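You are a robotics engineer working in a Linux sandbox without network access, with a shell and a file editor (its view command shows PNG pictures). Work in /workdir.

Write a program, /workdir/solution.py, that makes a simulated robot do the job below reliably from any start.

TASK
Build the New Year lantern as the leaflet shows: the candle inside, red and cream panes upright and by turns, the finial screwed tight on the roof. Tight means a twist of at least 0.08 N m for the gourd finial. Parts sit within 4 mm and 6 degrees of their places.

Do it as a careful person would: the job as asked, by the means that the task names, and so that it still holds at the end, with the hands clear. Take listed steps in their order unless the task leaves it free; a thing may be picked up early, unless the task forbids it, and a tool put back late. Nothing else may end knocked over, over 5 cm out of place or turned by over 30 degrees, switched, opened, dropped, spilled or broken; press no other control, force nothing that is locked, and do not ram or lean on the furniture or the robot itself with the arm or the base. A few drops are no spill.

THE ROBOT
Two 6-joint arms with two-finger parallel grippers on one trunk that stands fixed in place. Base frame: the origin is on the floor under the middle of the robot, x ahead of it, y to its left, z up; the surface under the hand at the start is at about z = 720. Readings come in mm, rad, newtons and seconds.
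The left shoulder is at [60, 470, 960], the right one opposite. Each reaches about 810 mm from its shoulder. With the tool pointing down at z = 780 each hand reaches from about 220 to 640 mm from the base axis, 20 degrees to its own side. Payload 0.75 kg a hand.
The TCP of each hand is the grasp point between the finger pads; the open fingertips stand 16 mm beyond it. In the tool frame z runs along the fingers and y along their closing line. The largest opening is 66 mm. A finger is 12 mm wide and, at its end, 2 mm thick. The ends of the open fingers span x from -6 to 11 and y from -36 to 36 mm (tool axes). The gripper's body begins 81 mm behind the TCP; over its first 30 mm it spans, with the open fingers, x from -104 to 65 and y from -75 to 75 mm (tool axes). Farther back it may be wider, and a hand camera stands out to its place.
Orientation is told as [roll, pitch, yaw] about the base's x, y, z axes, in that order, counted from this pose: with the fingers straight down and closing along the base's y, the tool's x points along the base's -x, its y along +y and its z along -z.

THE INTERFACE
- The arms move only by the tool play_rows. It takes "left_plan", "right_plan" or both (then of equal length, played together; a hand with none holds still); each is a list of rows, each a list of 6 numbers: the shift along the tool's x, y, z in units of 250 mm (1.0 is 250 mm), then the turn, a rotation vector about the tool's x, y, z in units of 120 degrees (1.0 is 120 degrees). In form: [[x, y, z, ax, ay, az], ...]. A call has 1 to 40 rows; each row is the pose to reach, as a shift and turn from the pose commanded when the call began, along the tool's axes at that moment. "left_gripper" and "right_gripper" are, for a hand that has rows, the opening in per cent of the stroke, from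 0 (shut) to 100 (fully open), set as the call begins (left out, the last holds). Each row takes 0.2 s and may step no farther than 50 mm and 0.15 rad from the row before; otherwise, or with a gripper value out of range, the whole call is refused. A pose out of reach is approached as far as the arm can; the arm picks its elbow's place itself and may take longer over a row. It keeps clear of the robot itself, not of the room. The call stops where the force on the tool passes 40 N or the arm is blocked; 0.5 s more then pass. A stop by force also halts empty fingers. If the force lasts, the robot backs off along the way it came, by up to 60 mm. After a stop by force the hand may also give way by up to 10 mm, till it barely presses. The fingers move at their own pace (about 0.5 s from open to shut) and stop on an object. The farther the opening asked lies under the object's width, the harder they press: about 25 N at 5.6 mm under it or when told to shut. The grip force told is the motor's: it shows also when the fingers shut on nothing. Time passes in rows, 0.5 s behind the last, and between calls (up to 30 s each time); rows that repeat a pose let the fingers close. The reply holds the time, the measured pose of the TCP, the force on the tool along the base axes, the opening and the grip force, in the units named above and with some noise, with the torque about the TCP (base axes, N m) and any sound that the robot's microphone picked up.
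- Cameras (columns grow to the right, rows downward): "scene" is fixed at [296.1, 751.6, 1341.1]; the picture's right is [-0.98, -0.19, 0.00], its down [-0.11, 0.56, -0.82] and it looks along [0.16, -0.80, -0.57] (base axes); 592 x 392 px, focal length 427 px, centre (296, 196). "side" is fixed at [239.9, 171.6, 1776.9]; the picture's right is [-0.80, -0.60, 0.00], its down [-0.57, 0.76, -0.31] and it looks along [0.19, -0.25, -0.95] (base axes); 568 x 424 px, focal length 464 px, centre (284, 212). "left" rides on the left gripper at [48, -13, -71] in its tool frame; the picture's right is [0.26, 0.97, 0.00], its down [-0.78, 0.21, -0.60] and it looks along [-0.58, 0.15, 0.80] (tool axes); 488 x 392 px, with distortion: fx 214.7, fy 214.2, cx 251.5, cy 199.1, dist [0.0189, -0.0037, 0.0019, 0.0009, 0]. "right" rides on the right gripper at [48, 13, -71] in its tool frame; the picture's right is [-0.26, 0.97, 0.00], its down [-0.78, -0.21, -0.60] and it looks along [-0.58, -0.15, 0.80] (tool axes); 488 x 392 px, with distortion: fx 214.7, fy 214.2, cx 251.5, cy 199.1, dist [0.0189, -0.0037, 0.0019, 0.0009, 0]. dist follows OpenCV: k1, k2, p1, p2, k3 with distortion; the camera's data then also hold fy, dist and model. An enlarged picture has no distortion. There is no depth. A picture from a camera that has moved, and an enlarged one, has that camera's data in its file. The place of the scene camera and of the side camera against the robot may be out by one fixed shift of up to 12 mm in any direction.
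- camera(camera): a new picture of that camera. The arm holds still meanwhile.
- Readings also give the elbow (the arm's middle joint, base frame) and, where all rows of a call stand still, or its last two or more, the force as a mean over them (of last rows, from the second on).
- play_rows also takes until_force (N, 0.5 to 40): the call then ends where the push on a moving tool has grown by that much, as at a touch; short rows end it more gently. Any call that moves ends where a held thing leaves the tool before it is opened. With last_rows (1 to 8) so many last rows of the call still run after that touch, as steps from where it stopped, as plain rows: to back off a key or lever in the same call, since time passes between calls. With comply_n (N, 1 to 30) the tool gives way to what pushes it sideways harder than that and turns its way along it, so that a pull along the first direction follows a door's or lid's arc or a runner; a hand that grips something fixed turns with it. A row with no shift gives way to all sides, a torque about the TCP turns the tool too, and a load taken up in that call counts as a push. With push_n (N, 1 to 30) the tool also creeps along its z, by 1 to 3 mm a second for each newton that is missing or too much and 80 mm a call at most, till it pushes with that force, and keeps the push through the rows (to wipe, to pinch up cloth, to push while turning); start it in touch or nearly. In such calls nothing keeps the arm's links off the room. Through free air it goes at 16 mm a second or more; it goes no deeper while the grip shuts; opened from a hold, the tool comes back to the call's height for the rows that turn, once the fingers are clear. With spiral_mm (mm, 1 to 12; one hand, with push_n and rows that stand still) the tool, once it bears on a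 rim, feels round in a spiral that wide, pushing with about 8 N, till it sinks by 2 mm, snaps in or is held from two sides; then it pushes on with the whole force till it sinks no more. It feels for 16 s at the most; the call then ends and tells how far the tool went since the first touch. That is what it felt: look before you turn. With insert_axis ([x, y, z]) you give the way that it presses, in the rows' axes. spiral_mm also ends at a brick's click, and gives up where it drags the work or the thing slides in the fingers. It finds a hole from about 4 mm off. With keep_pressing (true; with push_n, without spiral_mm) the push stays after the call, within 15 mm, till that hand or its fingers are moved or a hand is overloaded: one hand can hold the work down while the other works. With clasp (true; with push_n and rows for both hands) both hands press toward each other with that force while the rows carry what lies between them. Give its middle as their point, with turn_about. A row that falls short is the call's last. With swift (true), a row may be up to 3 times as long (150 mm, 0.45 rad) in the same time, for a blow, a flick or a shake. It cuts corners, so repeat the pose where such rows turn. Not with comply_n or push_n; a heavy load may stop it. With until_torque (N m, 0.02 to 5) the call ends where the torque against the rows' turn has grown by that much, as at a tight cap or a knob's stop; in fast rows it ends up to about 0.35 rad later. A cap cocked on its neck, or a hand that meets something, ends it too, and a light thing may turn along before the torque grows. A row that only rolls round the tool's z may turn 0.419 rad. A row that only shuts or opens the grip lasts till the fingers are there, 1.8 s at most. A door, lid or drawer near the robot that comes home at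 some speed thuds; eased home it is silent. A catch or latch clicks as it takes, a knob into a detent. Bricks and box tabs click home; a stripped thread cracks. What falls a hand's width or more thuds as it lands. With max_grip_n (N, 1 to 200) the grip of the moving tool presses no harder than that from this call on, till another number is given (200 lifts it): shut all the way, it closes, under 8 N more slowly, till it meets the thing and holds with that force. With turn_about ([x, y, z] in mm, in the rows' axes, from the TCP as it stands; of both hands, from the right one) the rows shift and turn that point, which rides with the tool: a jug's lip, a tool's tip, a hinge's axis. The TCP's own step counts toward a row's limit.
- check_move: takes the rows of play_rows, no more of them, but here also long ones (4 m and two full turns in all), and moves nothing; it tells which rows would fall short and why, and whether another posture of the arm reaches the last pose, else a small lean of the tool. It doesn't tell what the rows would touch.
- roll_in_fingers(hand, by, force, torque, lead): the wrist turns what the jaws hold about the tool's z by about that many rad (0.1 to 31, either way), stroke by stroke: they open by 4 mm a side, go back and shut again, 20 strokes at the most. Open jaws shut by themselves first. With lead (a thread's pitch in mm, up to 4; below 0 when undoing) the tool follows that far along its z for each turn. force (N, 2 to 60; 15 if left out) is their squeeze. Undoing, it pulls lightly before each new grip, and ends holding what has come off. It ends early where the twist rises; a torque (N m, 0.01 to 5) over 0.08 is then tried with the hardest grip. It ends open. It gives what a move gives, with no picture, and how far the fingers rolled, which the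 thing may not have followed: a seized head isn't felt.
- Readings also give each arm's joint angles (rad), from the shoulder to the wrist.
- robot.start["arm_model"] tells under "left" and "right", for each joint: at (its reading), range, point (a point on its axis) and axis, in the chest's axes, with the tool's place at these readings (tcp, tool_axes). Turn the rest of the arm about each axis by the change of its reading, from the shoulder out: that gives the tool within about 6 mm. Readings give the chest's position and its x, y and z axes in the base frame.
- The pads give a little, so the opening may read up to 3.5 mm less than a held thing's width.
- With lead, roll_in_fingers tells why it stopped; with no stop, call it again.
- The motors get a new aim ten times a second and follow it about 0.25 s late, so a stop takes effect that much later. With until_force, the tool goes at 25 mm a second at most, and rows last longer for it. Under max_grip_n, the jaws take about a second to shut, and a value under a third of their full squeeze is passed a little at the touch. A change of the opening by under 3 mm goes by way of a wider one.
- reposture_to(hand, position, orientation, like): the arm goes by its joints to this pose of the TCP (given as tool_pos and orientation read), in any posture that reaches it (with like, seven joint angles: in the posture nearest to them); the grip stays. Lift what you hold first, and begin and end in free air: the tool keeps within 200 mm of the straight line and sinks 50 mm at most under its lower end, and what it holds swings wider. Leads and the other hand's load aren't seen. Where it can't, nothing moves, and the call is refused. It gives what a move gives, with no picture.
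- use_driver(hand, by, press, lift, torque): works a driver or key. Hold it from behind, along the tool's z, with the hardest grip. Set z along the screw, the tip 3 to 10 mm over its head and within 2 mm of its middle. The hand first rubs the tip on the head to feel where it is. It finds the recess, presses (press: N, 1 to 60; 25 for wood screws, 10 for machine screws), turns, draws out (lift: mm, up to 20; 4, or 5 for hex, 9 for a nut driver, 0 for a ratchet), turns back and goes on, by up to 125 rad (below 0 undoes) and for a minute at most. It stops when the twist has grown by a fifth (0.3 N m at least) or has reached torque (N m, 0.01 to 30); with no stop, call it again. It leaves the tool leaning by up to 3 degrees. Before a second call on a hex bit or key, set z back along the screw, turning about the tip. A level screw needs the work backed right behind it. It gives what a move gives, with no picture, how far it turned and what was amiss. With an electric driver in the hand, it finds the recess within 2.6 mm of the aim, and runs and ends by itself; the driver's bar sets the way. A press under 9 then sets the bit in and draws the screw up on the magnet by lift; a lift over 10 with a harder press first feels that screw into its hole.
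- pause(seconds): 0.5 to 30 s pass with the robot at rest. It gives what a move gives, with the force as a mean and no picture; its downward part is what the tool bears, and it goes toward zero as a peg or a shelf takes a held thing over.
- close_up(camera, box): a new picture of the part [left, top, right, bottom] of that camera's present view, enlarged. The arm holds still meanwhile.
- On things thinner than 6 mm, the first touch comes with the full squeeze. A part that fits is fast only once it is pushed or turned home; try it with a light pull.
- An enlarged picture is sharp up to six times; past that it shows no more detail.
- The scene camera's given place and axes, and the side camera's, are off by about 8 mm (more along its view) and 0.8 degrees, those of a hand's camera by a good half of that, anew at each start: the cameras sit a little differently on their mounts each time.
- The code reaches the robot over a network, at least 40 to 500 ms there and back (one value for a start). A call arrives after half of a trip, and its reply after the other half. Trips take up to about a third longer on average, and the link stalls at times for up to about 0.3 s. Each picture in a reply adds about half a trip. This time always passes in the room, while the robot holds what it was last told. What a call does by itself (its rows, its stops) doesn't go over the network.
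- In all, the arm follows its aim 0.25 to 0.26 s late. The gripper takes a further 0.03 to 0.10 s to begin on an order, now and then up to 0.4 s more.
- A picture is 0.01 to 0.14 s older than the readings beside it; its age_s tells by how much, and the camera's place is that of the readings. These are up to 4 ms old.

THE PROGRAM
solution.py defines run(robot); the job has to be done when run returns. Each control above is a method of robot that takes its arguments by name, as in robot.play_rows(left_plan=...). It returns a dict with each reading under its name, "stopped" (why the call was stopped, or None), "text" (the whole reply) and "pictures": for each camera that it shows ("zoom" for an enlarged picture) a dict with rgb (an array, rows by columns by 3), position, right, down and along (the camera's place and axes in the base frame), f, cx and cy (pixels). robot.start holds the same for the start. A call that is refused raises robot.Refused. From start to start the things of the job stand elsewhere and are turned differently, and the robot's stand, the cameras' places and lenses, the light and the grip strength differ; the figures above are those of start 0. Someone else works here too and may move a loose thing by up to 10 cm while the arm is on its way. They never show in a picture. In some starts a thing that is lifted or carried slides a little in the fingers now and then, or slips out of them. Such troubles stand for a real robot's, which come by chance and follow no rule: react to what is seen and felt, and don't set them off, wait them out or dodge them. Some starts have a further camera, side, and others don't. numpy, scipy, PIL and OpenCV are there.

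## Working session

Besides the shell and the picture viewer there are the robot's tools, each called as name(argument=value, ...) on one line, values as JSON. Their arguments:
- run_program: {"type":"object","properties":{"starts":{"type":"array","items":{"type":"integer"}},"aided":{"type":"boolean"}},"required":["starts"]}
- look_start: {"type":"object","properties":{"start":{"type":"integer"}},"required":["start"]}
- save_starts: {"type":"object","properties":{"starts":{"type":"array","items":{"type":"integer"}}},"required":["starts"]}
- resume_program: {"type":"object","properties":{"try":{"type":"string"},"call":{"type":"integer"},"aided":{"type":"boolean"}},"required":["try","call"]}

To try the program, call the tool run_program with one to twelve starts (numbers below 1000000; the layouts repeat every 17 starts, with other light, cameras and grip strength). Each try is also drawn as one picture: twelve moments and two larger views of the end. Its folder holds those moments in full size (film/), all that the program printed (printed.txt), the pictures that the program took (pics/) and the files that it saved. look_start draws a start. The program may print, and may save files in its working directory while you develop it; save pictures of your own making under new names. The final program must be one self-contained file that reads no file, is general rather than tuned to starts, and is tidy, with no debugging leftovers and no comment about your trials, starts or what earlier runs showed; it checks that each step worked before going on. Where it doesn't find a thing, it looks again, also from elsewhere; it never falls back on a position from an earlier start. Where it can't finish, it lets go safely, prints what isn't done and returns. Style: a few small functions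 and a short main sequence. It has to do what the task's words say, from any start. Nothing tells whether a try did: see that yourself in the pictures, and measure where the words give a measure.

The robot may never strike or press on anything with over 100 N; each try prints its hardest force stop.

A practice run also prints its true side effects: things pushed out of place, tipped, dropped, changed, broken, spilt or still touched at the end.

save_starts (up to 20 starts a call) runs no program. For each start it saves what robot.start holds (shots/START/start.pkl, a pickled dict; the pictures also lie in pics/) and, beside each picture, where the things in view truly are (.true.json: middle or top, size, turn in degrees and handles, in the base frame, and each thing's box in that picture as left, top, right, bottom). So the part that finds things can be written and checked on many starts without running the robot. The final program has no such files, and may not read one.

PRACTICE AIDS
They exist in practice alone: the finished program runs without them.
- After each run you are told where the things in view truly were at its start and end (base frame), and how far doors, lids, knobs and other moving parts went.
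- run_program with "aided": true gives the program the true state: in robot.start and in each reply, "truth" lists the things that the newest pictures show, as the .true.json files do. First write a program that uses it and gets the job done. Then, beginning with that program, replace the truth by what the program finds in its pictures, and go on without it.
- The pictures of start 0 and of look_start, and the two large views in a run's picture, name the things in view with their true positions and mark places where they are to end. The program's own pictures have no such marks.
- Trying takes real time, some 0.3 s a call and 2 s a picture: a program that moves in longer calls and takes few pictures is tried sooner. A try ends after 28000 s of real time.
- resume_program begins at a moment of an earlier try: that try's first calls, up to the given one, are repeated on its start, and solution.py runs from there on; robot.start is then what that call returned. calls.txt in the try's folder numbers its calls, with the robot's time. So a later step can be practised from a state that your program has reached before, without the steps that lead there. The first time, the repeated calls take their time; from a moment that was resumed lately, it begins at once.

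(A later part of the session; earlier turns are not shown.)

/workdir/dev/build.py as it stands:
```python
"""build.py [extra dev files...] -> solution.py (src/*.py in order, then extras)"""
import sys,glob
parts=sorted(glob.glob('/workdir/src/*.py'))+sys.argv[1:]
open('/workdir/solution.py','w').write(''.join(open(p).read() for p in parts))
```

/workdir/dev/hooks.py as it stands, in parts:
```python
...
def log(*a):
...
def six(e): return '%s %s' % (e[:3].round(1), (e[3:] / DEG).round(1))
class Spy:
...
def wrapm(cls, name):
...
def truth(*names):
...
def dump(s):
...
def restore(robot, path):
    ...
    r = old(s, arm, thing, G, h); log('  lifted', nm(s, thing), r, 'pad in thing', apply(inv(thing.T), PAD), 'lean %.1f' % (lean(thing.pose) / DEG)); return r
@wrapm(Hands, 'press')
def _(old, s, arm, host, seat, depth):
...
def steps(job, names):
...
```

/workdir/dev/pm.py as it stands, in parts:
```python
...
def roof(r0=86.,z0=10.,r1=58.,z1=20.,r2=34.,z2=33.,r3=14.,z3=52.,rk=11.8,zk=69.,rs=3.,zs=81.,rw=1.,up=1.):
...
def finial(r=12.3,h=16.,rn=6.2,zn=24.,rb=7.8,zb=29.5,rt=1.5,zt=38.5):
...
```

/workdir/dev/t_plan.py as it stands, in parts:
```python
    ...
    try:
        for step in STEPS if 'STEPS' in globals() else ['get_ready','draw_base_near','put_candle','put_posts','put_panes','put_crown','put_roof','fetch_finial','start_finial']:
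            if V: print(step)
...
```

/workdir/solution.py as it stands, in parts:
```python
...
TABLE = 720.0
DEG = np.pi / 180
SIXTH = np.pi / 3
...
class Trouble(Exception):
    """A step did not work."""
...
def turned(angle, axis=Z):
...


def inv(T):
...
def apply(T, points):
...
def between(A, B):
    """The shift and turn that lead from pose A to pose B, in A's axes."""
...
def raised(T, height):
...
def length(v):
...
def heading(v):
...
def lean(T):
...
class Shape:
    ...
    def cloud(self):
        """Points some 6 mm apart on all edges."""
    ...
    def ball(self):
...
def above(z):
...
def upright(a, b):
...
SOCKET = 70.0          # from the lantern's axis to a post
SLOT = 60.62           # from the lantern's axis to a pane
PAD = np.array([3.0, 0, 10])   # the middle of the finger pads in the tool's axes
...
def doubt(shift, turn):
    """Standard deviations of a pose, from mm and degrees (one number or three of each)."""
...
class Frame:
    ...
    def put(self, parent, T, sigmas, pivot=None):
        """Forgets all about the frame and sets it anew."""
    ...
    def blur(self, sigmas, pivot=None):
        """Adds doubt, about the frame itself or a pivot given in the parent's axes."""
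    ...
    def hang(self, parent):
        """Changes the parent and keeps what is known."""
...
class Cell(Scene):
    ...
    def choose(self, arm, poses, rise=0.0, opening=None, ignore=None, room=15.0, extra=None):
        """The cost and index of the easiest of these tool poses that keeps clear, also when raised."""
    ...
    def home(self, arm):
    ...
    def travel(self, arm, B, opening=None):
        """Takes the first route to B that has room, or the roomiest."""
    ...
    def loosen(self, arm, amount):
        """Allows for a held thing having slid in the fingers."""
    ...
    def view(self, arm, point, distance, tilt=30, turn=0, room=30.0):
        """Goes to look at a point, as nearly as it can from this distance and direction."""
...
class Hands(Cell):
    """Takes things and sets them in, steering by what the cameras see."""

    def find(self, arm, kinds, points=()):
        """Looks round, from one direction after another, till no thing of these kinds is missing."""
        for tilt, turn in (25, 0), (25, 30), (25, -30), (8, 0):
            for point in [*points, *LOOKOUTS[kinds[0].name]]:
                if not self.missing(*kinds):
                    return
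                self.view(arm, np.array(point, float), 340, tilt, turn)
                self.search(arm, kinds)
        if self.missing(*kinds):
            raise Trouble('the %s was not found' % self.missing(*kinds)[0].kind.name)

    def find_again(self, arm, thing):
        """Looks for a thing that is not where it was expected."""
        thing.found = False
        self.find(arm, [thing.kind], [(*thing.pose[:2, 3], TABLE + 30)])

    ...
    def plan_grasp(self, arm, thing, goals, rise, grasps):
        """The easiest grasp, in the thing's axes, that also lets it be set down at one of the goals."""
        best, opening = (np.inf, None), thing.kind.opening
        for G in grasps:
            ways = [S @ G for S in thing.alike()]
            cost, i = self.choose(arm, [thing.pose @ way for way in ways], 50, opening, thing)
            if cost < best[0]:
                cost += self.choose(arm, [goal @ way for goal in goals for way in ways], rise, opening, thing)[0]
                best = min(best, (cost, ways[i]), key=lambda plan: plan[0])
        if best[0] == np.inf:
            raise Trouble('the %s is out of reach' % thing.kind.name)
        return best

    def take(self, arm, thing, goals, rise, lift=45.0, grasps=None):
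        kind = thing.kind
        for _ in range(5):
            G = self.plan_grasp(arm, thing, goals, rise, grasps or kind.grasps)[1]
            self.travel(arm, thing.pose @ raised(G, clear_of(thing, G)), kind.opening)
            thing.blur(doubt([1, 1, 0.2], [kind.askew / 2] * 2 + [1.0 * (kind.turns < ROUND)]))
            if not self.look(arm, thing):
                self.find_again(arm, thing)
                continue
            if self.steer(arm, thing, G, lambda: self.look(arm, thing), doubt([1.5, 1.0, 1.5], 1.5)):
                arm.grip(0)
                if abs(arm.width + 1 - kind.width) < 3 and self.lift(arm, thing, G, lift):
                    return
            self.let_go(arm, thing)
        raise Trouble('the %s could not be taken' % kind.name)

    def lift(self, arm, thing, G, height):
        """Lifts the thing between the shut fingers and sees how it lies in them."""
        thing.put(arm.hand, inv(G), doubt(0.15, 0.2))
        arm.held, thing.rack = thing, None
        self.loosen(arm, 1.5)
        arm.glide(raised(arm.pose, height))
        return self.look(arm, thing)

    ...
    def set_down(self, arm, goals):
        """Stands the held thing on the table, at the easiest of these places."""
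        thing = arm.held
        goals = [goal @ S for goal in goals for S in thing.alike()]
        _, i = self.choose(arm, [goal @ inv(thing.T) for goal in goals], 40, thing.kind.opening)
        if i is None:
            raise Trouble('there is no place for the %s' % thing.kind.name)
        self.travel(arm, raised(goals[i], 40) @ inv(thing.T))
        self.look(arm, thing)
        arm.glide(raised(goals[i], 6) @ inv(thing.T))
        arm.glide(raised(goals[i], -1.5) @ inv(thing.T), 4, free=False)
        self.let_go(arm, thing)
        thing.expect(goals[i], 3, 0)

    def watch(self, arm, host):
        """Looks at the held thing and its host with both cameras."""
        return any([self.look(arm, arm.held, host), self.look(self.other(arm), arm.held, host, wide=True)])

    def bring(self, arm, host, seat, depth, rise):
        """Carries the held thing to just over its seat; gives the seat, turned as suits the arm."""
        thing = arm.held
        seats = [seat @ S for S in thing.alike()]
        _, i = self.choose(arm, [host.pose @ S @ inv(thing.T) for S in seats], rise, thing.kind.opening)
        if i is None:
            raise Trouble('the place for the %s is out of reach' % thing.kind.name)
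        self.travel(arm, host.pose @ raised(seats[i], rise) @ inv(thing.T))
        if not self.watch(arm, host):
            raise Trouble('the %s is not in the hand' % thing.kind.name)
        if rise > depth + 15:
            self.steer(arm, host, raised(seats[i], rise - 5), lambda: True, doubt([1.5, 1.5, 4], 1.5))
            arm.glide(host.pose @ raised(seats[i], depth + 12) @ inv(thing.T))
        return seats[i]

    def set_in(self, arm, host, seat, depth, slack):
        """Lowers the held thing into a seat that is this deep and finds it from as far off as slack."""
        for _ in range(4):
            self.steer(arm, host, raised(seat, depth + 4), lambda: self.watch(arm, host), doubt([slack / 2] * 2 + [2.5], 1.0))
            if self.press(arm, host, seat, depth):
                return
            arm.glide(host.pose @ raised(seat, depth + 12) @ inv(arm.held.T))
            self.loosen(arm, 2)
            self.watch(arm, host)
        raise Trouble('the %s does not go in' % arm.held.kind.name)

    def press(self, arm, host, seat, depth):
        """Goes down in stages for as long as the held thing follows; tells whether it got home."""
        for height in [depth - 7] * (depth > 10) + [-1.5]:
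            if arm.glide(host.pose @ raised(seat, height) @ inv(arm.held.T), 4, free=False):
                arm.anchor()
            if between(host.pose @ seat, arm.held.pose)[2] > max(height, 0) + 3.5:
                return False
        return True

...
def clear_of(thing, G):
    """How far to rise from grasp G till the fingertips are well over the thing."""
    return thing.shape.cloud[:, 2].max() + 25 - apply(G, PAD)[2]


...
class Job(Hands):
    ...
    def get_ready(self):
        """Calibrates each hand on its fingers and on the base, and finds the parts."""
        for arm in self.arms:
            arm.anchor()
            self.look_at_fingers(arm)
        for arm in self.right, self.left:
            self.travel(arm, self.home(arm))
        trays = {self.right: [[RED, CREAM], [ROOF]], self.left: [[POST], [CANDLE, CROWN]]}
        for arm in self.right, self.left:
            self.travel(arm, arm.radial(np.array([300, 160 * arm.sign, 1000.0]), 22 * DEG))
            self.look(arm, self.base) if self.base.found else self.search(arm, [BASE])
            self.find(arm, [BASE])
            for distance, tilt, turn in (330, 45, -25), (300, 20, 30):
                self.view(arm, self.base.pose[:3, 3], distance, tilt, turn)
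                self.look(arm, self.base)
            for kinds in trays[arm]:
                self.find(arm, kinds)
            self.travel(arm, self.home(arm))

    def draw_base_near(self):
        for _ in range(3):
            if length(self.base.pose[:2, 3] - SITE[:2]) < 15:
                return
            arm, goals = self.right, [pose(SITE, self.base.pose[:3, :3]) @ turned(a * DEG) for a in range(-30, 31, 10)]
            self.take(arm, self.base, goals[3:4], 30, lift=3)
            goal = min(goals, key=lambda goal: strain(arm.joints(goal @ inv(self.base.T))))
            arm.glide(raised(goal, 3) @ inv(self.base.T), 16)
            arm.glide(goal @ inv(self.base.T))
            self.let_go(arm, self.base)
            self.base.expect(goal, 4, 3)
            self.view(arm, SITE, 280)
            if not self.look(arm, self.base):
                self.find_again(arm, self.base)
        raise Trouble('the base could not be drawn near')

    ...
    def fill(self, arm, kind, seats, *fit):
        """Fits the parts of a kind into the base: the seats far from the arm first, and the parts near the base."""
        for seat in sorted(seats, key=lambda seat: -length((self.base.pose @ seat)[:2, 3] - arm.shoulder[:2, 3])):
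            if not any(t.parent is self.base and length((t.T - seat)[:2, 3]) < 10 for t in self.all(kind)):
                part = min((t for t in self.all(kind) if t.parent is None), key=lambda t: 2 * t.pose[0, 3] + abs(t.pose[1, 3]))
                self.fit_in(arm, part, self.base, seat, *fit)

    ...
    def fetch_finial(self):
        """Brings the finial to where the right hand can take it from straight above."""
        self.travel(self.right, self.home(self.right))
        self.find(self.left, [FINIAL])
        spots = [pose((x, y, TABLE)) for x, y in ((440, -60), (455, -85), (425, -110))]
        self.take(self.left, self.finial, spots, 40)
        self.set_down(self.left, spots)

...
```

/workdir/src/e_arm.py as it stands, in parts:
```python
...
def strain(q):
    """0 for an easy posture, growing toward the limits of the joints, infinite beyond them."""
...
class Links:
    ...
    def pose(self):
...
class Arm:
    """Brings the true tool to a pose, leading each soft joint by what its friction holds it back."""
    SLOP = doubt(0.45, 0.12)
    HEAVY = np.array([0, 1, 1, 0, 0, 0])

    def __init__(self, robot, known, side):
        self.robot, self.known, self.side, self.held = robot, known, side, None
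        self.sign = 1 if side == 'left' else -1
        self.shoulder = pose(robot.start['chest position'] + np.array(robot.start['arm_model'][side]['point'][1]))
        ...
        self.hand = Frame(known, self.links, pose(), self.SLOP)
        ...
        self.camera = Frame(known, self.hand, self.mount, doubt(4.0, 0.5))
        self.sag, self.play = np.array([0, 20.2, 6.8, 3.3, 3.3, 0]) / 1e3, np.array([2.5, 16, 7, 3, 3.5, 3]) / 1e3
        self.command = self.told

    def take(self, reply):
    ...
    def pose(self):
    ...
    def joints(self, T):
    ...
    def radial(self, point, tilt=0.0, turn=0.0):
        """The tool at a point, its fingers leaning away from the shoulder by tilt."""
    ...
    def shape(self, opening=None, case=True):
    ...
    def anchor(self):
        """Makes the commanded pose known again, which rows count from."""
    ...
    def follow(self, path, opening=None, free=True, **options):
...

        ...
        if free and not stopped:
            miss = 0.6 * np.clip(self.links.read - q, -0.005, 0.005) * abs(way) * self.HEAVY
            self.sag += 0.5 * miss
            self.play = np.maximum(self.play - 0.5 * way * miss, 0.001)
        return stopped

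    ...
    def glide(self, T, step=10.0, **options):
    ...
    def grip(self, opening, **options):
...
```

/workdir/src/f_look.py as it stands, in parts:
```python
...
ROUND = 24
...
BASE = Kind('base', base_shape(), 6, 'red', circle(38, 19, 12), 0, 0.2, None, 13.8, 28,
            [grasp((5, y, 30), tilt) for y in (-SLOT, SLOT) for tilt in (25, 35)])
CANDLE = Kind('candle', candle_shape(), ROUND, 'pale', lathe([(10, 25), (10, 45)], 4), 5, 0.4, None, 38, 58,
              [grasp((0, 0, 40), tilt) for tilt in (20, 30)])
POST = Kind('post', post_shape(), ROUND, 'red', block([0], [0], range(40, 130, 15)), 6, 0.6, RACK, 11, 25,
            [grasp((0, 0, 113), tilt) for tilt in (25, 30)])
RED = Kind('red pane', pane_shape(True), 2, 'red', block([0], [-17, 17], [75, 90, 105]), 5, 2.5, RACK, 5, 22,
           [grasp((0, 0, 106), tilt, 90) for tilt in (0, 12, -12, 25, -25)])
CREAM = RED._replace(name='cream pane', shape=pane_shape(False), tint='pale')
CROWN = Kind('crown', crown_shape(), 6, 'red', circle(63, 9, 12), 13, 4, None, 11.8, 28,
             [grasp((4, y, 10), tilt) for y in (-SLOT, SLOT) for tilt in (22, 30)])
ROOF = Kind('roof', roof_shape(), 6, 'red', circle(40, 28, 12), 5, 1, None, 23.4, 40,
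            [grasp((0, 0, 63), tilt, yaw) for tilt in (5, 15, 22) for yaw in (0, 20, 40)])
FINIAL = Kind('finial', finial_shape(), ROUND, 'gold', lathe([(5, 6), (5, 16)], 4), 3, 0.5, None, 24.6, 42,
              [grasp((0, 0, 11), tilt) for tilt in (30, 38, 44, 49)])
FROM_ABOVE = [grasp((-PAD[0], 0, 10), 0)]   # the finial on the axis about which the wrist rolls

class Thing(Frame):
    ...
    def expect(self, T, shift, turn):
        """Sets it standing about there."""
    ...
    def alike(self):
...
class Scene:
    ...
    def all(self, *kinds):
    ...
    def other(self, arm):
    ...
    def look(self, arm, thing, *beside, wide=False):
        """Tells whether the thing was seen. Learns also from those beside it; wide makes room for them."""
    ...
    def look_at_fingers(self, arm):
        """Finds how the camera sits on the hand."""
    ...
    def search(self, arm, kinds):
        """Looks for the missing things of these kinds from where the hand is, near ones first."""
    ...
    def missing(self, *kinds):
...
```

```bash
cd /workdir; python3 - <<'EOF'
import re
def sub(path, old, new):
    s=open(path).read(); assert s.count(old)==1,(path,old,s.count(old)); open(path,'w').write(s.replace(old,new))
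sub('src/e_arm.py','''    HEAVY = np.array([0, 1, 1, 0, 0, 0])
''','''    HEAVY = np.array([0, 1, 1, 0, 0, 0])
    SAG, PLAY = np.array([[0, 20.2, 7.2, 3.3, 3.3, 0], [2.3, 16.5, 6.5, 2.6, 3.5, 2.5]]) / 1e3
''')
sub('src/e_arm.py','''        self.sag, self.play = np.array([0, 20.2, 6.8, 3.3, 3.3, 0]) / 1e3, np.array([2.5, 16, 7, 3, 3.5, 3]) / 1e3
        self.command = self.told
''','''        self.sag, self.play, self.command = self.SAG, self.PLAY, self.told
''')
sub('src/e_arm.py','''            miss = 0.6 * np.clip(self.links.read - q, -0.005, 0.005) * abs(way) * self.HEAVY
            self.sag += 0.5 * miss
            self.play = np.maximum(self.play - 0.5 * way * miss, 0.001)
''','''            miss = 0.1 * np.clip(self.links.read - q, -0.005, 0.005) * abs(way) * self.HEAVY
            self.sag = np.clip(self.sag + miss, 0.7 * self.SAG, 1.3 * self.SAG)
            self.play = np.clip(self.play - way * miss, 0.7 * self.PLAY, 1.3 * self.PLAY)
''')
sub('src/f_look.py','''FROM_ABOVE = [''','''# depth: how deep a kind's seat is; slack: from how far off it finds it; rise: from how high it comes down.
Way = namedtuple('Way', 'depth slack rise')
WAY_IN = {'candle': Way(7, 1.6, 22), 'post': Way(17, 1.8, 32), 'red pane': Way(18, 1.6, 156), 'cream pane': Way(18, 1.6, 156),
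          'crown': Way(17, 2.5, 32), 'roof': Way(9, 2.0, 24), 'finial': Way(4, 1.2, 19)}
FROM_ABOVE = [''')
EOF
cat > src/h_job.py <<'EOF'


# ---------------------------------------------------------------- taking and setting down

LOOKOUTS = {'base': [(450, 0, 740), (330, 0, 740)],
            'candle': [(590, 300, 730), (540, 200, 730), (620, 400, 730)],
            'post': [(450, 290, 790), (450, 210, 790), (450, 390, 790)],
            'red pane': [(470, -315, 780), (470, -240, 780), (470, -400, 780)],
            'roof': [(600, -340, 750), (620, -220, 750)],
            'finial': [(660, 220, 730), (660, 100, 730), (680, 340, 730)]}
LOOKOUTS.update({'crown': LOOKOUTS['candle'], 'cream pane': LOOKOUTS['red pane']})


class Hands(Cell):
    """Takes things and sets them in, steering by what the cameras see."""

    def find(self, arm, kinds, points=()):
        """Looks round, from one direction after another, till no thing of these kinds is missing."""
        for tilt, turn in (25, 0), (25, 30), (25, -30), (8, 0):
            for point in [*points, *LOOKOUTS[kinds[0].name]]:
                if not self.missing(*kinds):
                    return
                self.view(arm, np.array(point, float), 340, tilt, turn)
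                self.search(arm, kinds)
        if self.missing(*kinds):
            raise Trouble('the %s was not found' % self.missing(*kinds)[0].kind.name)

    def find_again(self, arm, thing):
        """Looks for a thing that is not where it was expected."""
        thing.found = False
        self.find(arm, [thing.kind], [(*thing.pose[:2, 3], TABLE + 30)])

    def settle(self, arm, host, target, near, tries=4, free=True):
        """Brings the hand, or what it holds, near a pose in the host's axes, going by the readings."""
        moving = arm.held or arm.hand
        for attempt in range(tries):
            if within(host.pose @ target, moving.pose, near * (1 + attempt / 8)):
                break
            if arm.glide(host.pose @ target @ inv(moving.pose) @ arm.pose, free=free):
                arm.anchor()
                break

    def steer(self, arm, host, target, watch, near):
        """Settles and looks by turns, till a look confirms the pose."""
        for attempt in range(5):
            self.settle(arm, host, target, near * (1 + attempt / 8 if attempt else 3))
            if not watch():
                return False
            if within(host.pose @ target, (arm.held or arm.hand).pose, near * (1.2 + attempt / 6)):
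                return True
        return False

    def plan_grasp(self, arm, thing, goals, rise, grasps):
        """The easiest grasp, in the thing's axes, that also lets it be set down at one of the goals."""
        best, opening = (np.inf, None), thing.kind.opening
        for G in grasps:
            ways = [S @ G for S in thing.alike()]
            cost, i = self.choose(arm, [thing.pose @ way for way in ways], 50, opening, thing)
            if cost < best[0]:
                cost += self.choose(arm, [goal @ way for goal in goals for way in ways], rise, opening, thing)[0]
                best = min(best, (cost, ways[i]), key=lambda plan: plan[0])
        if best[0] == np.inf:
            raise Trouble('the %s is out of reach' % thing.kind.name)
        return best

    def take(self, arm, thing, goals, rise, lift=45.0, grasps=None):
        kind = thing.kind
        for _ in range(5):
            G = self.plan_grasp(arm, thing, goals, rise, grasps or kind.grasps)[1]
            self.travel(arm, thing.pose @ raised(G, clear_of(thing, G)), kind.opening)
            thing.blur(doubt([1, 1, 0.2], [kind.askew / 2] * 2 + [1.0 * (kind.turns < ROUND)]))
            if not self.look(arm, thing):
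                self.find_again(arm, thing)
                continue
            if self.steer(arm, thing, G, lambda: self.look(arm, thing), doubt([1.5, 1.0, 1.5], 1.5)):
                arm.grip(0)
                if abs(arm.width + 1 - kind.width) < 3 and self.lift(arm, thing, G, lift):
                    return
            self.let_go(arm, thing)
        raise Trouble('the %s could not be taken' % kind.name)

    def lift(self, arm, thing, G, height):
        """Lifts the thing between the shut fingers and sees how it lies in them."""
        thing.put(arm.hand, inv(G), doubt(0.15, 0.2))
        arm.held, thing.rack = thing, None
        self.loosen(arm, 1.5)
        arm.glide(raised(arm.pose, height))
        return self.see_held(arm, lambda: self.look(arm, thing))

    def see_held(self, arm, look):
        """Whether a look finds the held thing, also if it has slid far."""
        if look():
            return True
        self.loosen(arm, 6)
        return look()

    def let_go(self, arm, thing):
        arm.grip(thing.kind.opening)
        if arm.held:
            arm.held = None
            thing.hang(None)
        arm.glide(raised(arm.pose, clear_of(thing, inv(thing.pose) @ arm.pose)))

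    def set_down(self, arm, goals):
        """Stands the held thing on the table, at the easiest of these places."""
        thing = arm.held
        goals = [goal @ S for goal in goals for S in thing.alike()]
        _, i = self.choose(arm, [goal @ inv(thing.T) for goal in goals], 40, thing.kind.opening)
        if i is None:
            raise Trouble('there is no place for the %s' % thing.kind.name)
        self.travel(arm, raised(goals[i], 40) @ inv(thing.T))
        self.see_held(arm, lambda: self.look(arm, thing))
        arm.glide(raised(goals[i], 6) @ inv(thing.T))
        arm.glide(raised(goals[i], -1.5) @ inv(thing.T), 4, free=False)
        self.let_go(arm, thing)
        thing.expect(goals[i], 3, 0)

    def watch(self, arm, host):
        """Looks at the held thing and its host with both cameras."""
        return any([self.look(arm, arm.held, host), self.look(self.other(arm), arm.held, host, wide=True)])

    def bring(self, arm, host, seat):
        """Carries the held thing to just over its seat; gives the seat, turned as suits the arm."""
        thing, (depth, _, rise) = arm.held, WAY_IN[arm.held.kind.name]
        seats = [seat @ S for S in thing.alike()]
        _, i = self.choose(arm, [host.pose @ S @ inv(thing.T) for S in seats], rise, thing.kind.opening)
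        if i is None:
            raise Trouble('the place for the %s is out of reach' % thing.kind.name)
        self.travel(arm, host.pose @ raised(seats[i], rise) @ inv(thing.T))
        if not self.see_held(arm, lambda: self.watch(arm, host)):
            raise Trouble('the %s is not in the hand' % thing.kind.name)
        if rise > depth + 15:
            self.settle(arm, host, raised(seats[i], rise - 3), doubt([2.0, 2.0, 5], 1.5))
            arm.glide(host.pose @ raised(seats[i], depth + 10) @ inv(thing.T))
        return seats[i]

    def set_in(self, arm, host, seat):
        """Lowers the held thing into its seat."""
        depth, slack, _ = WAY_IN[arm.held.kind.name]
        for _ in range(4):
            self.steer(arm, host, raised(seat, depth + 4), lambda: self.watch(arm, host), doubt([slack / 2] * 2 + [2.5], 1.0))
            if self.lower(arm, host, seat, depth):
                return self.settle(arm, host, raised(seat, 1), doubt([1.2, 1.2, 4], 1.5), 2, free=False)
            arm.glide(host.pose @ raised(seat, depth + 12) @ inv(arm.held.T))
            self.loosen(arm, 2)
            host.blur(doubt([0.5, 0.5, 0], [0, 0, 0.3]))
            self.see_held(arm, lambda: self.watch(arm, host))
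        raise Trouble('the %s does not go in' % arm.held.kind.name)

    def lower(self, arm, host, seat, depth):
        """Goes down in stages for as long as the held thing follows; tells whether it got home."""
        for height in [depth - 7] * (depth > 10) + [0]:
            if arm.glide(host.pose @ raised(seat, height) @ inv(arm.held.T), 4, free=False):
                arm.anchor()
            if between(host.pose @ seat, arm.held.pose)[2] > height + 3.5:
                return False
        return True

    def leave(self, arm, thing, host, seat):
        """Lets go of a thing in its seat; tells whether it is seen to sit well there."""
        arm.held = None
        thing.put(host, seat, doubt([0.7, 0.7, 1.0], [1.5, 1.5, 0.7]))
        self.let_go(arm, thing)
        self.base.blur(doubt([0.3, 0.3, 0], [0, 0, 0.2]))
        seen = [self.look(arm, thing, host), self.look(self.other(arm), thing, host, wide=True)]
        return any(seen) and sits(thing, seat)


def within(A, B, near):
    return (np.abs(between(A, B)) < near).all()


def sits(thing, seat):
    """Whether a thing's foot and middle are near their places, and it stands upright."""
    points = [0 * Z, thing.shape.ball[0][2] * Z]
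    return np.linalg.norm(apply(thing.T, points) - apply(seat, points), axis=1).max() < 3.2 and lean(thing.T) < 4.5 * DEG


def clear_of(thing, G):
    """How far to rise from grasp G till the fingertips are well over the thing."""
    return thing.shape.cloud[:, 2].max() + 25 - apply(G, PAD)[2]


# ---------------------------------------------------------------- the steps

SITE = np.array([275.0, -60, TABLE])   # where both arms reach all round the lantern


class Job(Hands):
    def __init__(self, robot):
        super().__init__(robot)
        self.base, self.candle, self.crown, self.roof, self.finial = self.all(BASE, CANDLE, CROWN, ROOF, FINIAL)

    def get_ready(self):
        """Calibrates each hand on its fingers and on the base, and finds the parts."""
        for arm in self.arms:
            arm.anchor()
            self.look_at_fingers(arm)
        for arm in self.right, self.left:
            self.travel(arm, self.home(arm))
        trays = {self.right: [[RED, CREAM], [ROOF]], self.left: [[POST], [CANDLE, CROWN]]}
        for arm in self.right, self.left:
            self.travel(arm, arm.radial(np.array([300, 160 * arm.sign, 1000.0]), 22 * DEG))
            self.look(arm, self.base) if self.base.found else self.search(arm, [BASE])
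            self.find(arm, [BASE])
            for distance, tilt, turn in (330, 45, -25), (300, 20, 30):
                self.view(arm, self.base.pose[:3, 3], distance, tilt, turn)
                self.look(arm, self.base)
            for kinds in trays[arm]:
                self.find(arm, kinds)
            self.travel(arm, self.home(arm))

    def draw_base_near(self):
        for _ in range(3):
            if length(self.base.pose[:2, 3] - SITE[:2]) < 15:
                return
            arm, goals = self.right, [pose(SITE, self.base.pose[:3, :3]) @ turned(a * DEG) for a in range(-30, 31, 10)]
            self.take(arm, self.base, goals[3:4], 30, lift=3)
            goal = min(goals, key=lambda goal: strain(arm.joints(goal @ inv(self.base.T))))
            arm.glide(raised(goal, 3) @ inv(self.base.T), 16)
            arm.glide(goal @ inv(self.base.T))
            self.let_go(arm, self.base)
            self.base.expect(goal, 4, 3)
            self.view(arm, SITE, 280)
            if not self.look(arm, self.base):
                self.find_again(arm, self.base)
        raise Trouble('the base could not be drawn near')

    def observe(self, arm, height):
        self.view(arm, self.base.pose[:3, 3] + height * Z, 360, 48)

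    def fit_in(self, arm, thing, host, seat):
        for _ in range(3):
            self.take(arm, thing, [host.pose @ seat], WAY_IN[thing.kind.name].rise)
            place = self.bring(arm, host, seat)
            self.set_in(arm, host, place)
            if self.leave(arm, thing, host, place):
                return
        raise Trouble('the %s does not sit well' % thing.kind.name)

    def fill(self, arm, kind, seats):
        """Fits the parts of a kind into the base: the seats far from the arm first, and the parts near the base."""
        for seat in sorted(seats, key=lambda seat: -length((self.base.pose @ seat)[:2, 3] - arm.shoulder[:2, 3])):
            if not any(t.parent is self.base and length((t.T - seat)[:2, 3]) < 10 for t in self.all(kind)):
                part = min((t for t in self.all(kind) if t.parent is None), key=lambda t: 2 * t.pose[0, 3] + abs(t.pose[1, 3]))
                self.fit_in(arm, part, self.base, seat)

    def put_candle(self):
        self.observe(self.right, 40)
        self.fit_in(self.left, self.candle, self.base, pose(20.2 * Z))

    def put_posts(self):
        self.fill(self.left, POST, [turned(k * SIXTH) @ pose((SOCKET, 0, 21)) for k in range(6)])

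    def put_panes(self):
        self.observe(self.left, 70)
        slots = [turned((k + 0.5) * SIXTH) @ pose((SLOT, 0, 20)) for k in range(6)]
        self.fill(self.right, RED, slots[::2])
        self.fill(self.right, CREAM, slots[1::2])

    def put_crown(self):
        self.observe(self.right, 130)
        self.fit_in(self.left, self.crown, self.base, pose(148 * Z))

    def put_roof(self):
        self.observe(self.left, 150)
        self.fit_in(self.right, self.roof, self.crown, pose(9 * Z))

    def fetch_finial(self):
        """Brings the finial to where the right hand can take it from straight above."""
        self.travel(self.right, self.home(self.right))
        self.find(self.left, [FINIAL])
        spots = [pose((x, y, TABLE)) for x, y in ((440, -60), (455, -85), (425, -110))]
        self.take(self.left, self.finial, spots, 40)
        self.set_down(self.left, spots)

    def start_finial(self):
        self.observe(self.left, 200)
        arm, seat = self.right, pose(77 * Z)
        self.take(arm, self.finial, [self.roof.pose @ seat], 20, grasps=FROM_ABOVE)
        seat = self.bring(arm, self.roof, seat)
        self.steer(arm, self.roof, raised(seat, 7), lambda: self.watch(arm, self.roof), doubt([0.6, 0.6, 2], 0.7))
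        return seat
EOF
python3 - <<'EOF'
def sub(path, old, new):
    s=open(path).read(); assert s.count(old)==1,(path,old,s.count(old)); open(path,'w').write(s.replace(old,new))
sub('/workdir/dev/hooks.py',"@wrapm(Hands, 'press')","@wrapm(Hands, 'lower')")
s=open('/workdir/dev/hooks.py').read()
s+='''@wrapm(Hands, 'leave')
def _(old, s, arm, thing, host, seat):
    log('  release at', six(between(host.pose @ seat, thing.pose))); r = old(s, arm, thing, host, seat)
    log('  left', r, six(between(seat, thing.T)), 'middle', apply(inv(seat) @ thing.T, thing.shape.ball[0][2] * Z) - thing.shape.ball[0][2] * Z); return r
'''
open('/workdir/dev/hooks.py','w').write(s)
EOF
cat > dev/x_res.py <<'EOF'

def explore(self):
    arm = self.right; robot = self.robot
    seat = self.start_finial(); dump(self)
    for h in 0, -3, -6:
        arm.glide(self.roof.pose @ raised(seat, h) @ inv(arm.held.T), 3, free=False)
        z = between(self.roof.pose @ seat, arm.held.pose); log('down', h, six(z))
        self.loosen(arm, 0.5); self.watch(arm, self.roof); log('   seen', six(between(self.roof.pose @ seat, arm.held.pose)))
        if z[2] > h + 2.5: break
    arm.held = None; self.finial.hang(self.roof)
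    for i in range(8):
        r = robot.roll_in_fingers(hand='right', by=3.0 if i < 2 else 9.0, force=15, torque=0.12, lead=1.5); arm.take(r)
        log('ROLL', r['text'].replace('\n', ' | ')[:1500], {k: v for k, v in r.items() if k not in ('text', 'pictures', 'truth') and not k.startswith(('left', 'right', 'chest'))})
        self.finial.blur(doubt([0.3, 0.3, 2], [1, 1, 0])); self.roof.blur(doubt([0.5, 0.5, 0.1], [0.1, 0.1, 1])); self.base.blur(doubt([0.5, 0.5, 0], [0, 0, 1]))
        self.look(self.left, self.finial, self.roof); self.look(arm, self.finial, self.roof); self.look(self.left, self.crown, self.base, wide=True)
        log('FINIAL on roof', self.finial.T[:3, 3], 'lean %.1f' % (lean(self.finial.T) / DEG), 'hand', apply(inv(self.roof.pose), arm.pose[:3, 3]), 'q', arm.links.read, 'base yaw %.1f' % (heading(self.base.pose[:, 0]) / DEG))
        truth('base', 'roof', 'crown', 'finial')
        if i > 1 and 'twist' in r['text'] and r.get('stopped'): break
    arm.anchor(); self.let_go(arm, self.finial); self.travel(arm, self.home(arm)); self.look(self.left, self.finial, self.roof)
Job.explore = explore

def run(robot):
    job = restore(Spy(robot), '/workdir/runs/012_start0/state_559.pkl')
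    for a in job.arms: a.sag, a.play = a.SAG, a.PLAY
    steps(job, ['put_roof', 'fetch_finial', 'explore'])
EOF
python3 dev/build.py dev/hooks.py dev/x_res.py; python3 -c "exec(open('/workdir/solution.py').read().split('# ====')[0])"; sed -i "s/'fetch_finial','start_finial'/'fetch_finial','start_finial'/" dev/t_plan.py; timeout 550 python3 dev/t_plan.py 0 2>&1 | tail -12
```

```text
0 ok rows 2960 cpu 5
```

resume_program(try="012_start0", call=559, aided=true)

```text
start 0: the program ran to its end; ended at 880 s after 62 calls; force stops 0; side effects: lantern roof is still touched; picture: runs/013_start0/film.png
truly, at the start (base frame, mm): lantern base middle [535.0, -50.0, 739.0], turned -90.0 degrees; lantern post middle [450.0, 365.0, 798.0], turned -90.0 degrees; lantern post middle [450.0, 325.0, 798.0], turned -90.0 degrees; lantern post middle [450.0, 285.0, 798.0], turned -90.0 degrees; lantern post middle [450.0, 245.0, 798.0], turned -90.0 degrees; lantern post middle [450.0, 205.0, 798.0], turned -90.0 degrees; lantern post middle [450.0, 165.0, 798.0], turned -90.0 degrees; lantern crown middle [605.0, 295.0, 742.0], turned -90.0 degrees; battery candle middle [520.0, 170.0, 761.0], turned -90.0 degrees; red lantern pane middle [442.0, -283.0, 787.0], turned -90.0 degrees; cream lantern pane middle [442.0, -447.0, 787.0], turned -90.0 degrees; red lantern pane middle [442.0, -365.0, 787.0], turned -90.0 degrees; cream lantern pane middle [495.0, -283.0, 787.0], turned -90.0 degrees; red lantern pane middle [501.0, -447.0, 787.0], turned -90.0 degrees; cream lantern pane middle [495.0, -365.0, 787.0], turned -90.0 degrees; lantern roof middle [616.0, -365.0, 765.0], turned -90.0 degrees
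truly, at the end (base frame, mm): lantern base middle [288.0, -16.0, 739.0], turned -55.0 degrees; lantern post middle [219.0, -23.0, 813.0], turned -100.0 degrees; lantern post middle [317.0, 47.0, 813.0], turned -158.0 degrees; lantern post middle [261.0, -85.0, 813.0], turned 172.0 degrees; lantern post middle [358.0, -10.0, 813.0], turned -161.0 degrees; lantern post middle [248.0, 41.0, 813.0], turned -71.0 degrees; lantern post middle [325.0, -77.0, 813.0], turned -129.0 degrees; lantern crown middle [298.0, -83.0, 815.0], turned -148.0 degrees; battery candle middle [288.0, -16.0, 776.0], turned -23.0 degrees; red lantern pane middle [284.0, 44.0, 802.0], turned -175.0 degrees; cream lantern pane middle [272.0, -37.0, 773.0], turned -26.0 degrees; red lantern pane middle [246.0, -49.0, 803.0], turned -55.0 degrees; cream lantern pane middle [272.0, 4.0, 802.0], turned -150.0 degrees; red lantern pane middle [339.0, -38.0, 802.0], turned -115.0 degrees; cream lantern pane middle [225.0, -175.0, 722.0], turned -24.0 degrees; lantern roof middle [275.0, -66.0, 936.0], turned -30.0 degrees
FAILED put_roof Trouble('the roof does not go in')
```

```bash
cd /workdir; head -70 runs/013_start0/log.txt | cut -c1-220; sed -n 556,580p runs/013_start0/calls.txt
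```

```text
[559 0 640] STEP put_roof
[560 788 645]   travel l [ 180.  151. 1042.] err [-2.2  1.5  0.3] [-0.2  0.1 -0.1] q [-1.22 -0.33  2.14  0.02  0.45 -0.09] cpu 0.1
[560 788 645] FIT roof15
[560 788 645]   plan r roof15 cost 0.05 tilt 15 q [ 0.2   0.98  1.07 -0.01  0.83  0.01]
[561 796 652]   travel r [ 621. -356.  841.] err [ 0.5  0.9 -1.5] [-0.1  0.2 -0.1] q [ 0.2   0.9   1.05 -0.03  0.95 -0.08] cpu 0.1
[562 796 654]     measure r roof15 score 0.20 amount 893 f 393 moved [1.4 3.6 1.8] [-0.8 -1.4 -0.4] sd [1.4 1.4 1. ] [0.5 0.6 1. ]
[563 801 658]   travel r [ 490. -377.  977.] err [-0.2 -0.4 -1.2] [-0.   0.   0.3] q [ 0.21  0.23  1.68 -0.03  0.82 -0.07] cpu 0.0
[563 801 658] STATE saved 563
[564 801 660]  guesses right roof 18 [0.57 0.57 0.3  0.29 0.28 0.23 0.23 0.22]
[565 801 661]   confirm roof [ 592.5 -360.   725. ] True 0.77 [ 593.43 -359.6   725.07]
[565 801 661]   plan r roof15 cost 0.04 tilt 5 q [ 0.2   1.01  1.   -0.    1.05  0.03]
[566 806 666]   travel r [ 596. -359.  841.] err [ 1.  -0.5  0.1] [0.1 0.1 0.1] q [ 0.2   0.93  0.98 -0.03  1.17 -0.06] cpu 0.0
[567 806 667]     measure r roof15 score 0.82 amount 932 f 418 moved [ 0.4 -0.4 -0.5] [-0.1 -0.  -0. ] sd [1.3 1.3 0.9] [0.5 0.5 1. ]
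[568 809 670]      move r 8 by [  1.  69.  24.  -2. -95.   0.] miss [-1.2 -0.9  3.9  1.7 -2.3 -4.2]
[569 809 671]     measure r roof15 score 0.80 amount 819 f 343 moved [-0.   0.1 -0. ] [ 0.  0. -0.] sd [0.4 0.4 0.5] [0.2 0.2 0.2]
[569 809 671]    steer r roof15 True before [ 0.7 -0.3  0.6] [-0.1  0.  -0.1] after [ 1.2 -0.   0.4] [-0.1  0.2 -0.1]
[569 809 671]   steered True
[570 811 672]   grip r 0 width 22.9 force 25.4 moved [-0.5 -0.1 -0.2] [ 0. -0. -0.]
[571 814 675]      move r 8 by [  0. -67. -35.   0. 101.  -0.] miss [ 0.2  4.   1.2  0.8 -5.2  0.2]
[572 814 676]     measure r roof15 score 0.80 amount 719 f 328 moved [ 1.2 -0.9  0.4] [-0.2 -0.1 -0.1] sd [2.7 1.1 1.6] [0.9 2.1 0.7]
[572 814 676]   lifted roof15 True pad in thing [-1.09  0.59 62.6 ] lean 0.3
[573 822 690]   travel r [278. -59. 974.] err [0.4 1.5 0.8] [-0.1 -0.1 -0.2] q [ 1.07  0.52  1.23 -0.    1.34 -0.25] cpu 0.2
[574 822 692]     measure r crown14 score 0.00 amount 0 f 324 moved [0. 0. 0.] [0. 0. 0.] sd [0.6 0.8 0.7] [0.2 0.2 0.2]
[574 822 692]     measure r roof15 score 0.86 amount 719 f 324 moved [0.  0.  0.1] [ 0. -0.  0.] sd [3.6 1.4 2. ] [1.1 2.8 0.8]
[575 822 694]     measure l crown14 score 0.20 amount 752 f 658 moved [ 0.  -0.5  0.3] [ 0.  -0.1 -0.1] sd [1.  1.1 1.1] [0.2 0.2 0.2]
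[575 822 694]     measure l roof15 score 0.67 amount 774 f 658 moved [ 0.2 -1.5  0.1] [-0.1 -0.   0.1] sd [1.1 1.  1.1] [0.2 0.3 0.2]
[576 825 701]      move r 3 by [ -2.  10.  19.  -4. -30.   2.] miss [ 0.5 -5.4 -5.9  0.8  1.1  6.3]
[577 825 702]     measure r crown14 score 0.00 amount 0 f 346 moved [0. 0. 0.] [0. 0. 0.] sd [0.6 0.8 0.7] [0.2 0.2 0.2]
[577 825 703]     measure r roof15 score 0.36 amount 725 f 346 moved [-0.2  0.1  0.3] [-0.1  0.  -0. ] sd [0.2 0.2 0.4] [0.1 0.1 0.1]
[578 825 705]     measure l crown14 score 0.22 amount 636 f 685 moved [ 1.1 -1.4  1.3] [-0.   0.1  0. ] sd [0.8 0.9 0.7] [0.2 0.2 0.2]
[578 825 706]     measure l roof15 score 0.26 amount 786 f 685 moved [0.4 0.6 0.2] [-0.   0.1 -0. ] sd [0.8 0.5 0.4] [0.1 0.1 0.2]
[578 825 706]    steer r crown14 False before [ 2.  -0.5  4.3] [-0.2 -0.5 -0.3] after [1.6 0.8 4.5] [-0.2 -0.5 -0.3]
[578 825 706]   steered False
[579 829 713]      move r 8 by [ -2.  17.  33.  -1. -41.  -7.] miss [  1.9 -16.2 -12.5  -4.4  -4.6  -2.6]
[579 829 713]   pressed False [ 5.8 -3.5 11.6] [-1.1 -1.6  0.3] force [6.2, 11.8, 11.5]
[580 831 717]      move r 3 by [ -2.   1. -36.   4.  68.   4.] miss [ 1.8  2.7 -0.5  0.2  3.8  1.1]
[581 831 719]     measure r crown14 score 0.00 amount 0 f 324 moved [0. 0. 0.] [0. 0. 0.] sd [0.8 0.9 0.7] [0.2 0.2 0.4]
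[581 831 719]     measure r roof15 score 0.75 amount 607 f 324 moved [-16.    4.8   3.6] [ 4.6 15.7 -1. ] sd [3.6 1.4 2. ] [1.1 2.8 0.8]
[582 831 721]     measure l crown14 score 0.19 amount 668 f 674 moved [ 1.   0.3 -0.3] [0.  0.  0.2] sd [1.  1.  0.7] [0.2 0.2 0.4]
[582 831 721]     measure l roof15 score 0.69 amount 909 f 674 moved [-0.   0.2  0.2] [-0.   0.2 -0.1] sd [0.8 0.6 0.7] [0.2 0.2 0.2]
[584 836 737]     measure r crown14 score 0.00 amount 0 f 306 moved [0. 0. 0.] [0. 0. 0.] sd [0.8 0.9 0.7] [0.2 0.2 0.4]
[584 836 737]     measure r roof15 score 0.44 amount 678 f 306 moved [-0.2 -0.2  0.1] [-0.   0.2  0.1] sd [0.3 0.2 0.3] [0.1 0.1 0.1]
[585 836 740]     measure l crown14 score 0.20 amount 703 f 679 moved [0.3 0.3 0.1] [-0.   0.   0.1] sd [0.9 1.  0.7] [0.2 0.2 0.4]
[585 836 740]     measure l roof15 score 0.37 amount 817 f 679 moved [ 0.2  1.1 -0.4] [ 0.1 -0.   0.2] sd [0.8 0.5 0.5] [0.2 0.2 0.2]
[585 836 740]    steer r crown14 False before [ 2.2 -0.2  5.8] [-0.4 -0.8 -0.2] after [1.6 1.1 5.5] [-0.3 -0.7 -0.2]
[585 836 740]   steered False
[586 840 748]      move r 8 by [ -4.  28.  23.   5. -36. -15.] miss [  1.2 -26.5 -10.1   7.2  -4.    1.7]
[586 840 748]   pressed False [ 6.8 -1.6 16.5] [-0.8 -2.2 -0.2] force [-3.1, -1.6, 9.2]
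[587 842 753]      move r 3 by [ -1.   4. -32. -14.  69.   8.] miss [ 2.7 -0.3  5.4 -2.7  0.4  1.9]
[588 842 754]     measure r crown14 score 0.00 amount 0 f 288 moved [0. 0. 0.] [0. 0. 0.] sd [0.9 1.1 0.7] [0.2 0.2 0.5]
[588 842 754]     measure r roof15 score 0.78 amount 677 f 288 moved [-3.8  2.8  0.3] [2.6 3.6 1.2] sd [3.6 1.4 2. ] [1.1 2.8 0.8]
[589 842 756]     measure l crown14 score 0.22 amount 704 f 674 moved [-0.4 -0.9  0.1] [-0.1  0.1  0.6] sd [1.1 1.1 0.7] [0.2 0.2 0.5]
[589 842 756]     measure l roof15 score 0.72 amount 862 f 674 moved [-0.2 -0.3 -0.4] [0.1 0.  0. ] sd [0.9 0.6 0.6] [0.2 0.2 0.2]
[590 845 762]      move r 5 by [   4.  -31.   87.   -9. -144.   18.] miss [  0.7 -11.4  -2.4   0.4  -3.    4.5]
[591 845 763]     measure r crown14 score 0.00 amount 0 f 292 moved [0. 0. 0.] [0. 0. 0.] sd [0.9 1.  0.6] [0.2 0.2 0.5]
[591 845 763]     measure r roof15 score 0.77 amount 673 f 292 moved [-0.1 -0.   0.1] [ 0. -0.  0.] sd [0.3 0.2 0.3] [0.1 0.1 0.1]
[592 845 765]     measure l crown14 score 0.22 amount 709 f 674 moved [ 0.3 -0.5 -0.2] [-0.   0.1  0.5] sd [1.1 1.1 0.7] [0.2 0.2 0.5]
[592 845 765]     measure l roof15 score 0.68 amount 830 f 674 moved [ 0.  -0.2 -0.1] [-0. -0. -0.] sd [0.8 0.5 0.4] [0.1 0.1 0.1]
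[592 845 765]    steer r crown14 True before [ 2.3 -0.7  6.5] [-0.4 -0.9 -0.2] after [1.6 0.6 6.1] [-0.3 -0.8 -0.2]
[593 848 770]      move r 2 by [-2. 14. -2. -1.  3. -5.] miss [  0.2 -10.8  -1.6   1.6  -4.5   2.3]
[594 849 775]      move r 2 by [-0. 11.  2. -2.  5. -2.] miss [ 1.6 -9.6 -2.4 -1.5  3.1  9.7]
[595 851 781]      move r 2 by [ -2.  10.   2.   2.  -3. -10.] miss [-0.3 -9.7  0.9  6.4 -3.8 -0.2]
[596 852 785]      move r 2 by [ 0. 10. -1. -6.  4.  0.] miss [-0.2 -7.4 -4.   2.8  3.4  4.2]
[597 852 787]     measure r crown14 score 0.00 amount 0 f 292 moved [0. 0. 0.] [0. 0. 0.] sd [0.9 1.  0.6] [0.2 0.2 0.5]
[597 852 787]     measure r roof15 score 0.77 amount 673 f 292 moved [-0.  0.  0.] [ 0. -0.  0.] sd [0.3 0.2 0.3] [0.1 0.1 0.1]
[598 852 789]     measure l crown14 score 0.21 amount 696 f 679 moved [-0.1 -0.9  0. ] [-0.1  0.1  0.3] sd [1.1 1.1 0.7] [0.2 0.2 0.5]
[598 852 789]     measure l roof15 score 0.69 amount 837 f 679 moved [-0.2  0.2  0.1] [0. 0. 0.] sd [0.8 0.4 0.4] [0.1 0.1 0.1]
[598 852 789]    steer r crown14 True before [1.3 0.  4.7] [ 0.  -0.5 -0.3] after [0.6 1.2 4.8] [ 0.1 -0.5 -0.2]
[599 855 793]      move r 2 by [-1. 10.  1. -5. -4. -3.] miss [-0.3 -6.9 -3.4  2.6  0.1  2.3]
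[600 856 797]      move r 2 by [ 0.  7.  3. -3. -0. -2.] miss [ 0.1 -7.3 -0.3  0.4 -7.5  4.4]
556 778.2 s play_rows
557 779.5 s play_rows
558 781.8 s play_rows
559 781.9 s close_up
560 787.8 s play_rows
561 796.1 s play_rows
562 796.3 s close_up
563 800.7 s play_rows
564 800.9 s close_up
565 801.8 s close_up
566 806.2 s play_rows
567 806.4 s close_up
568 809.2 s play_rows
569 809.3 s close_up
570 810.9 s play_rows
571 813.8 s play_rows
572 813.9 s close_up
573 821.6 s play_rows
574 821.8 s close_up
575 822.1 s close_up
576 824.7 s play_rows
577 824.8 s close_up
578 825.5 s close_up
579 829.0 s play_rows
580 830.7 s play_rows
```

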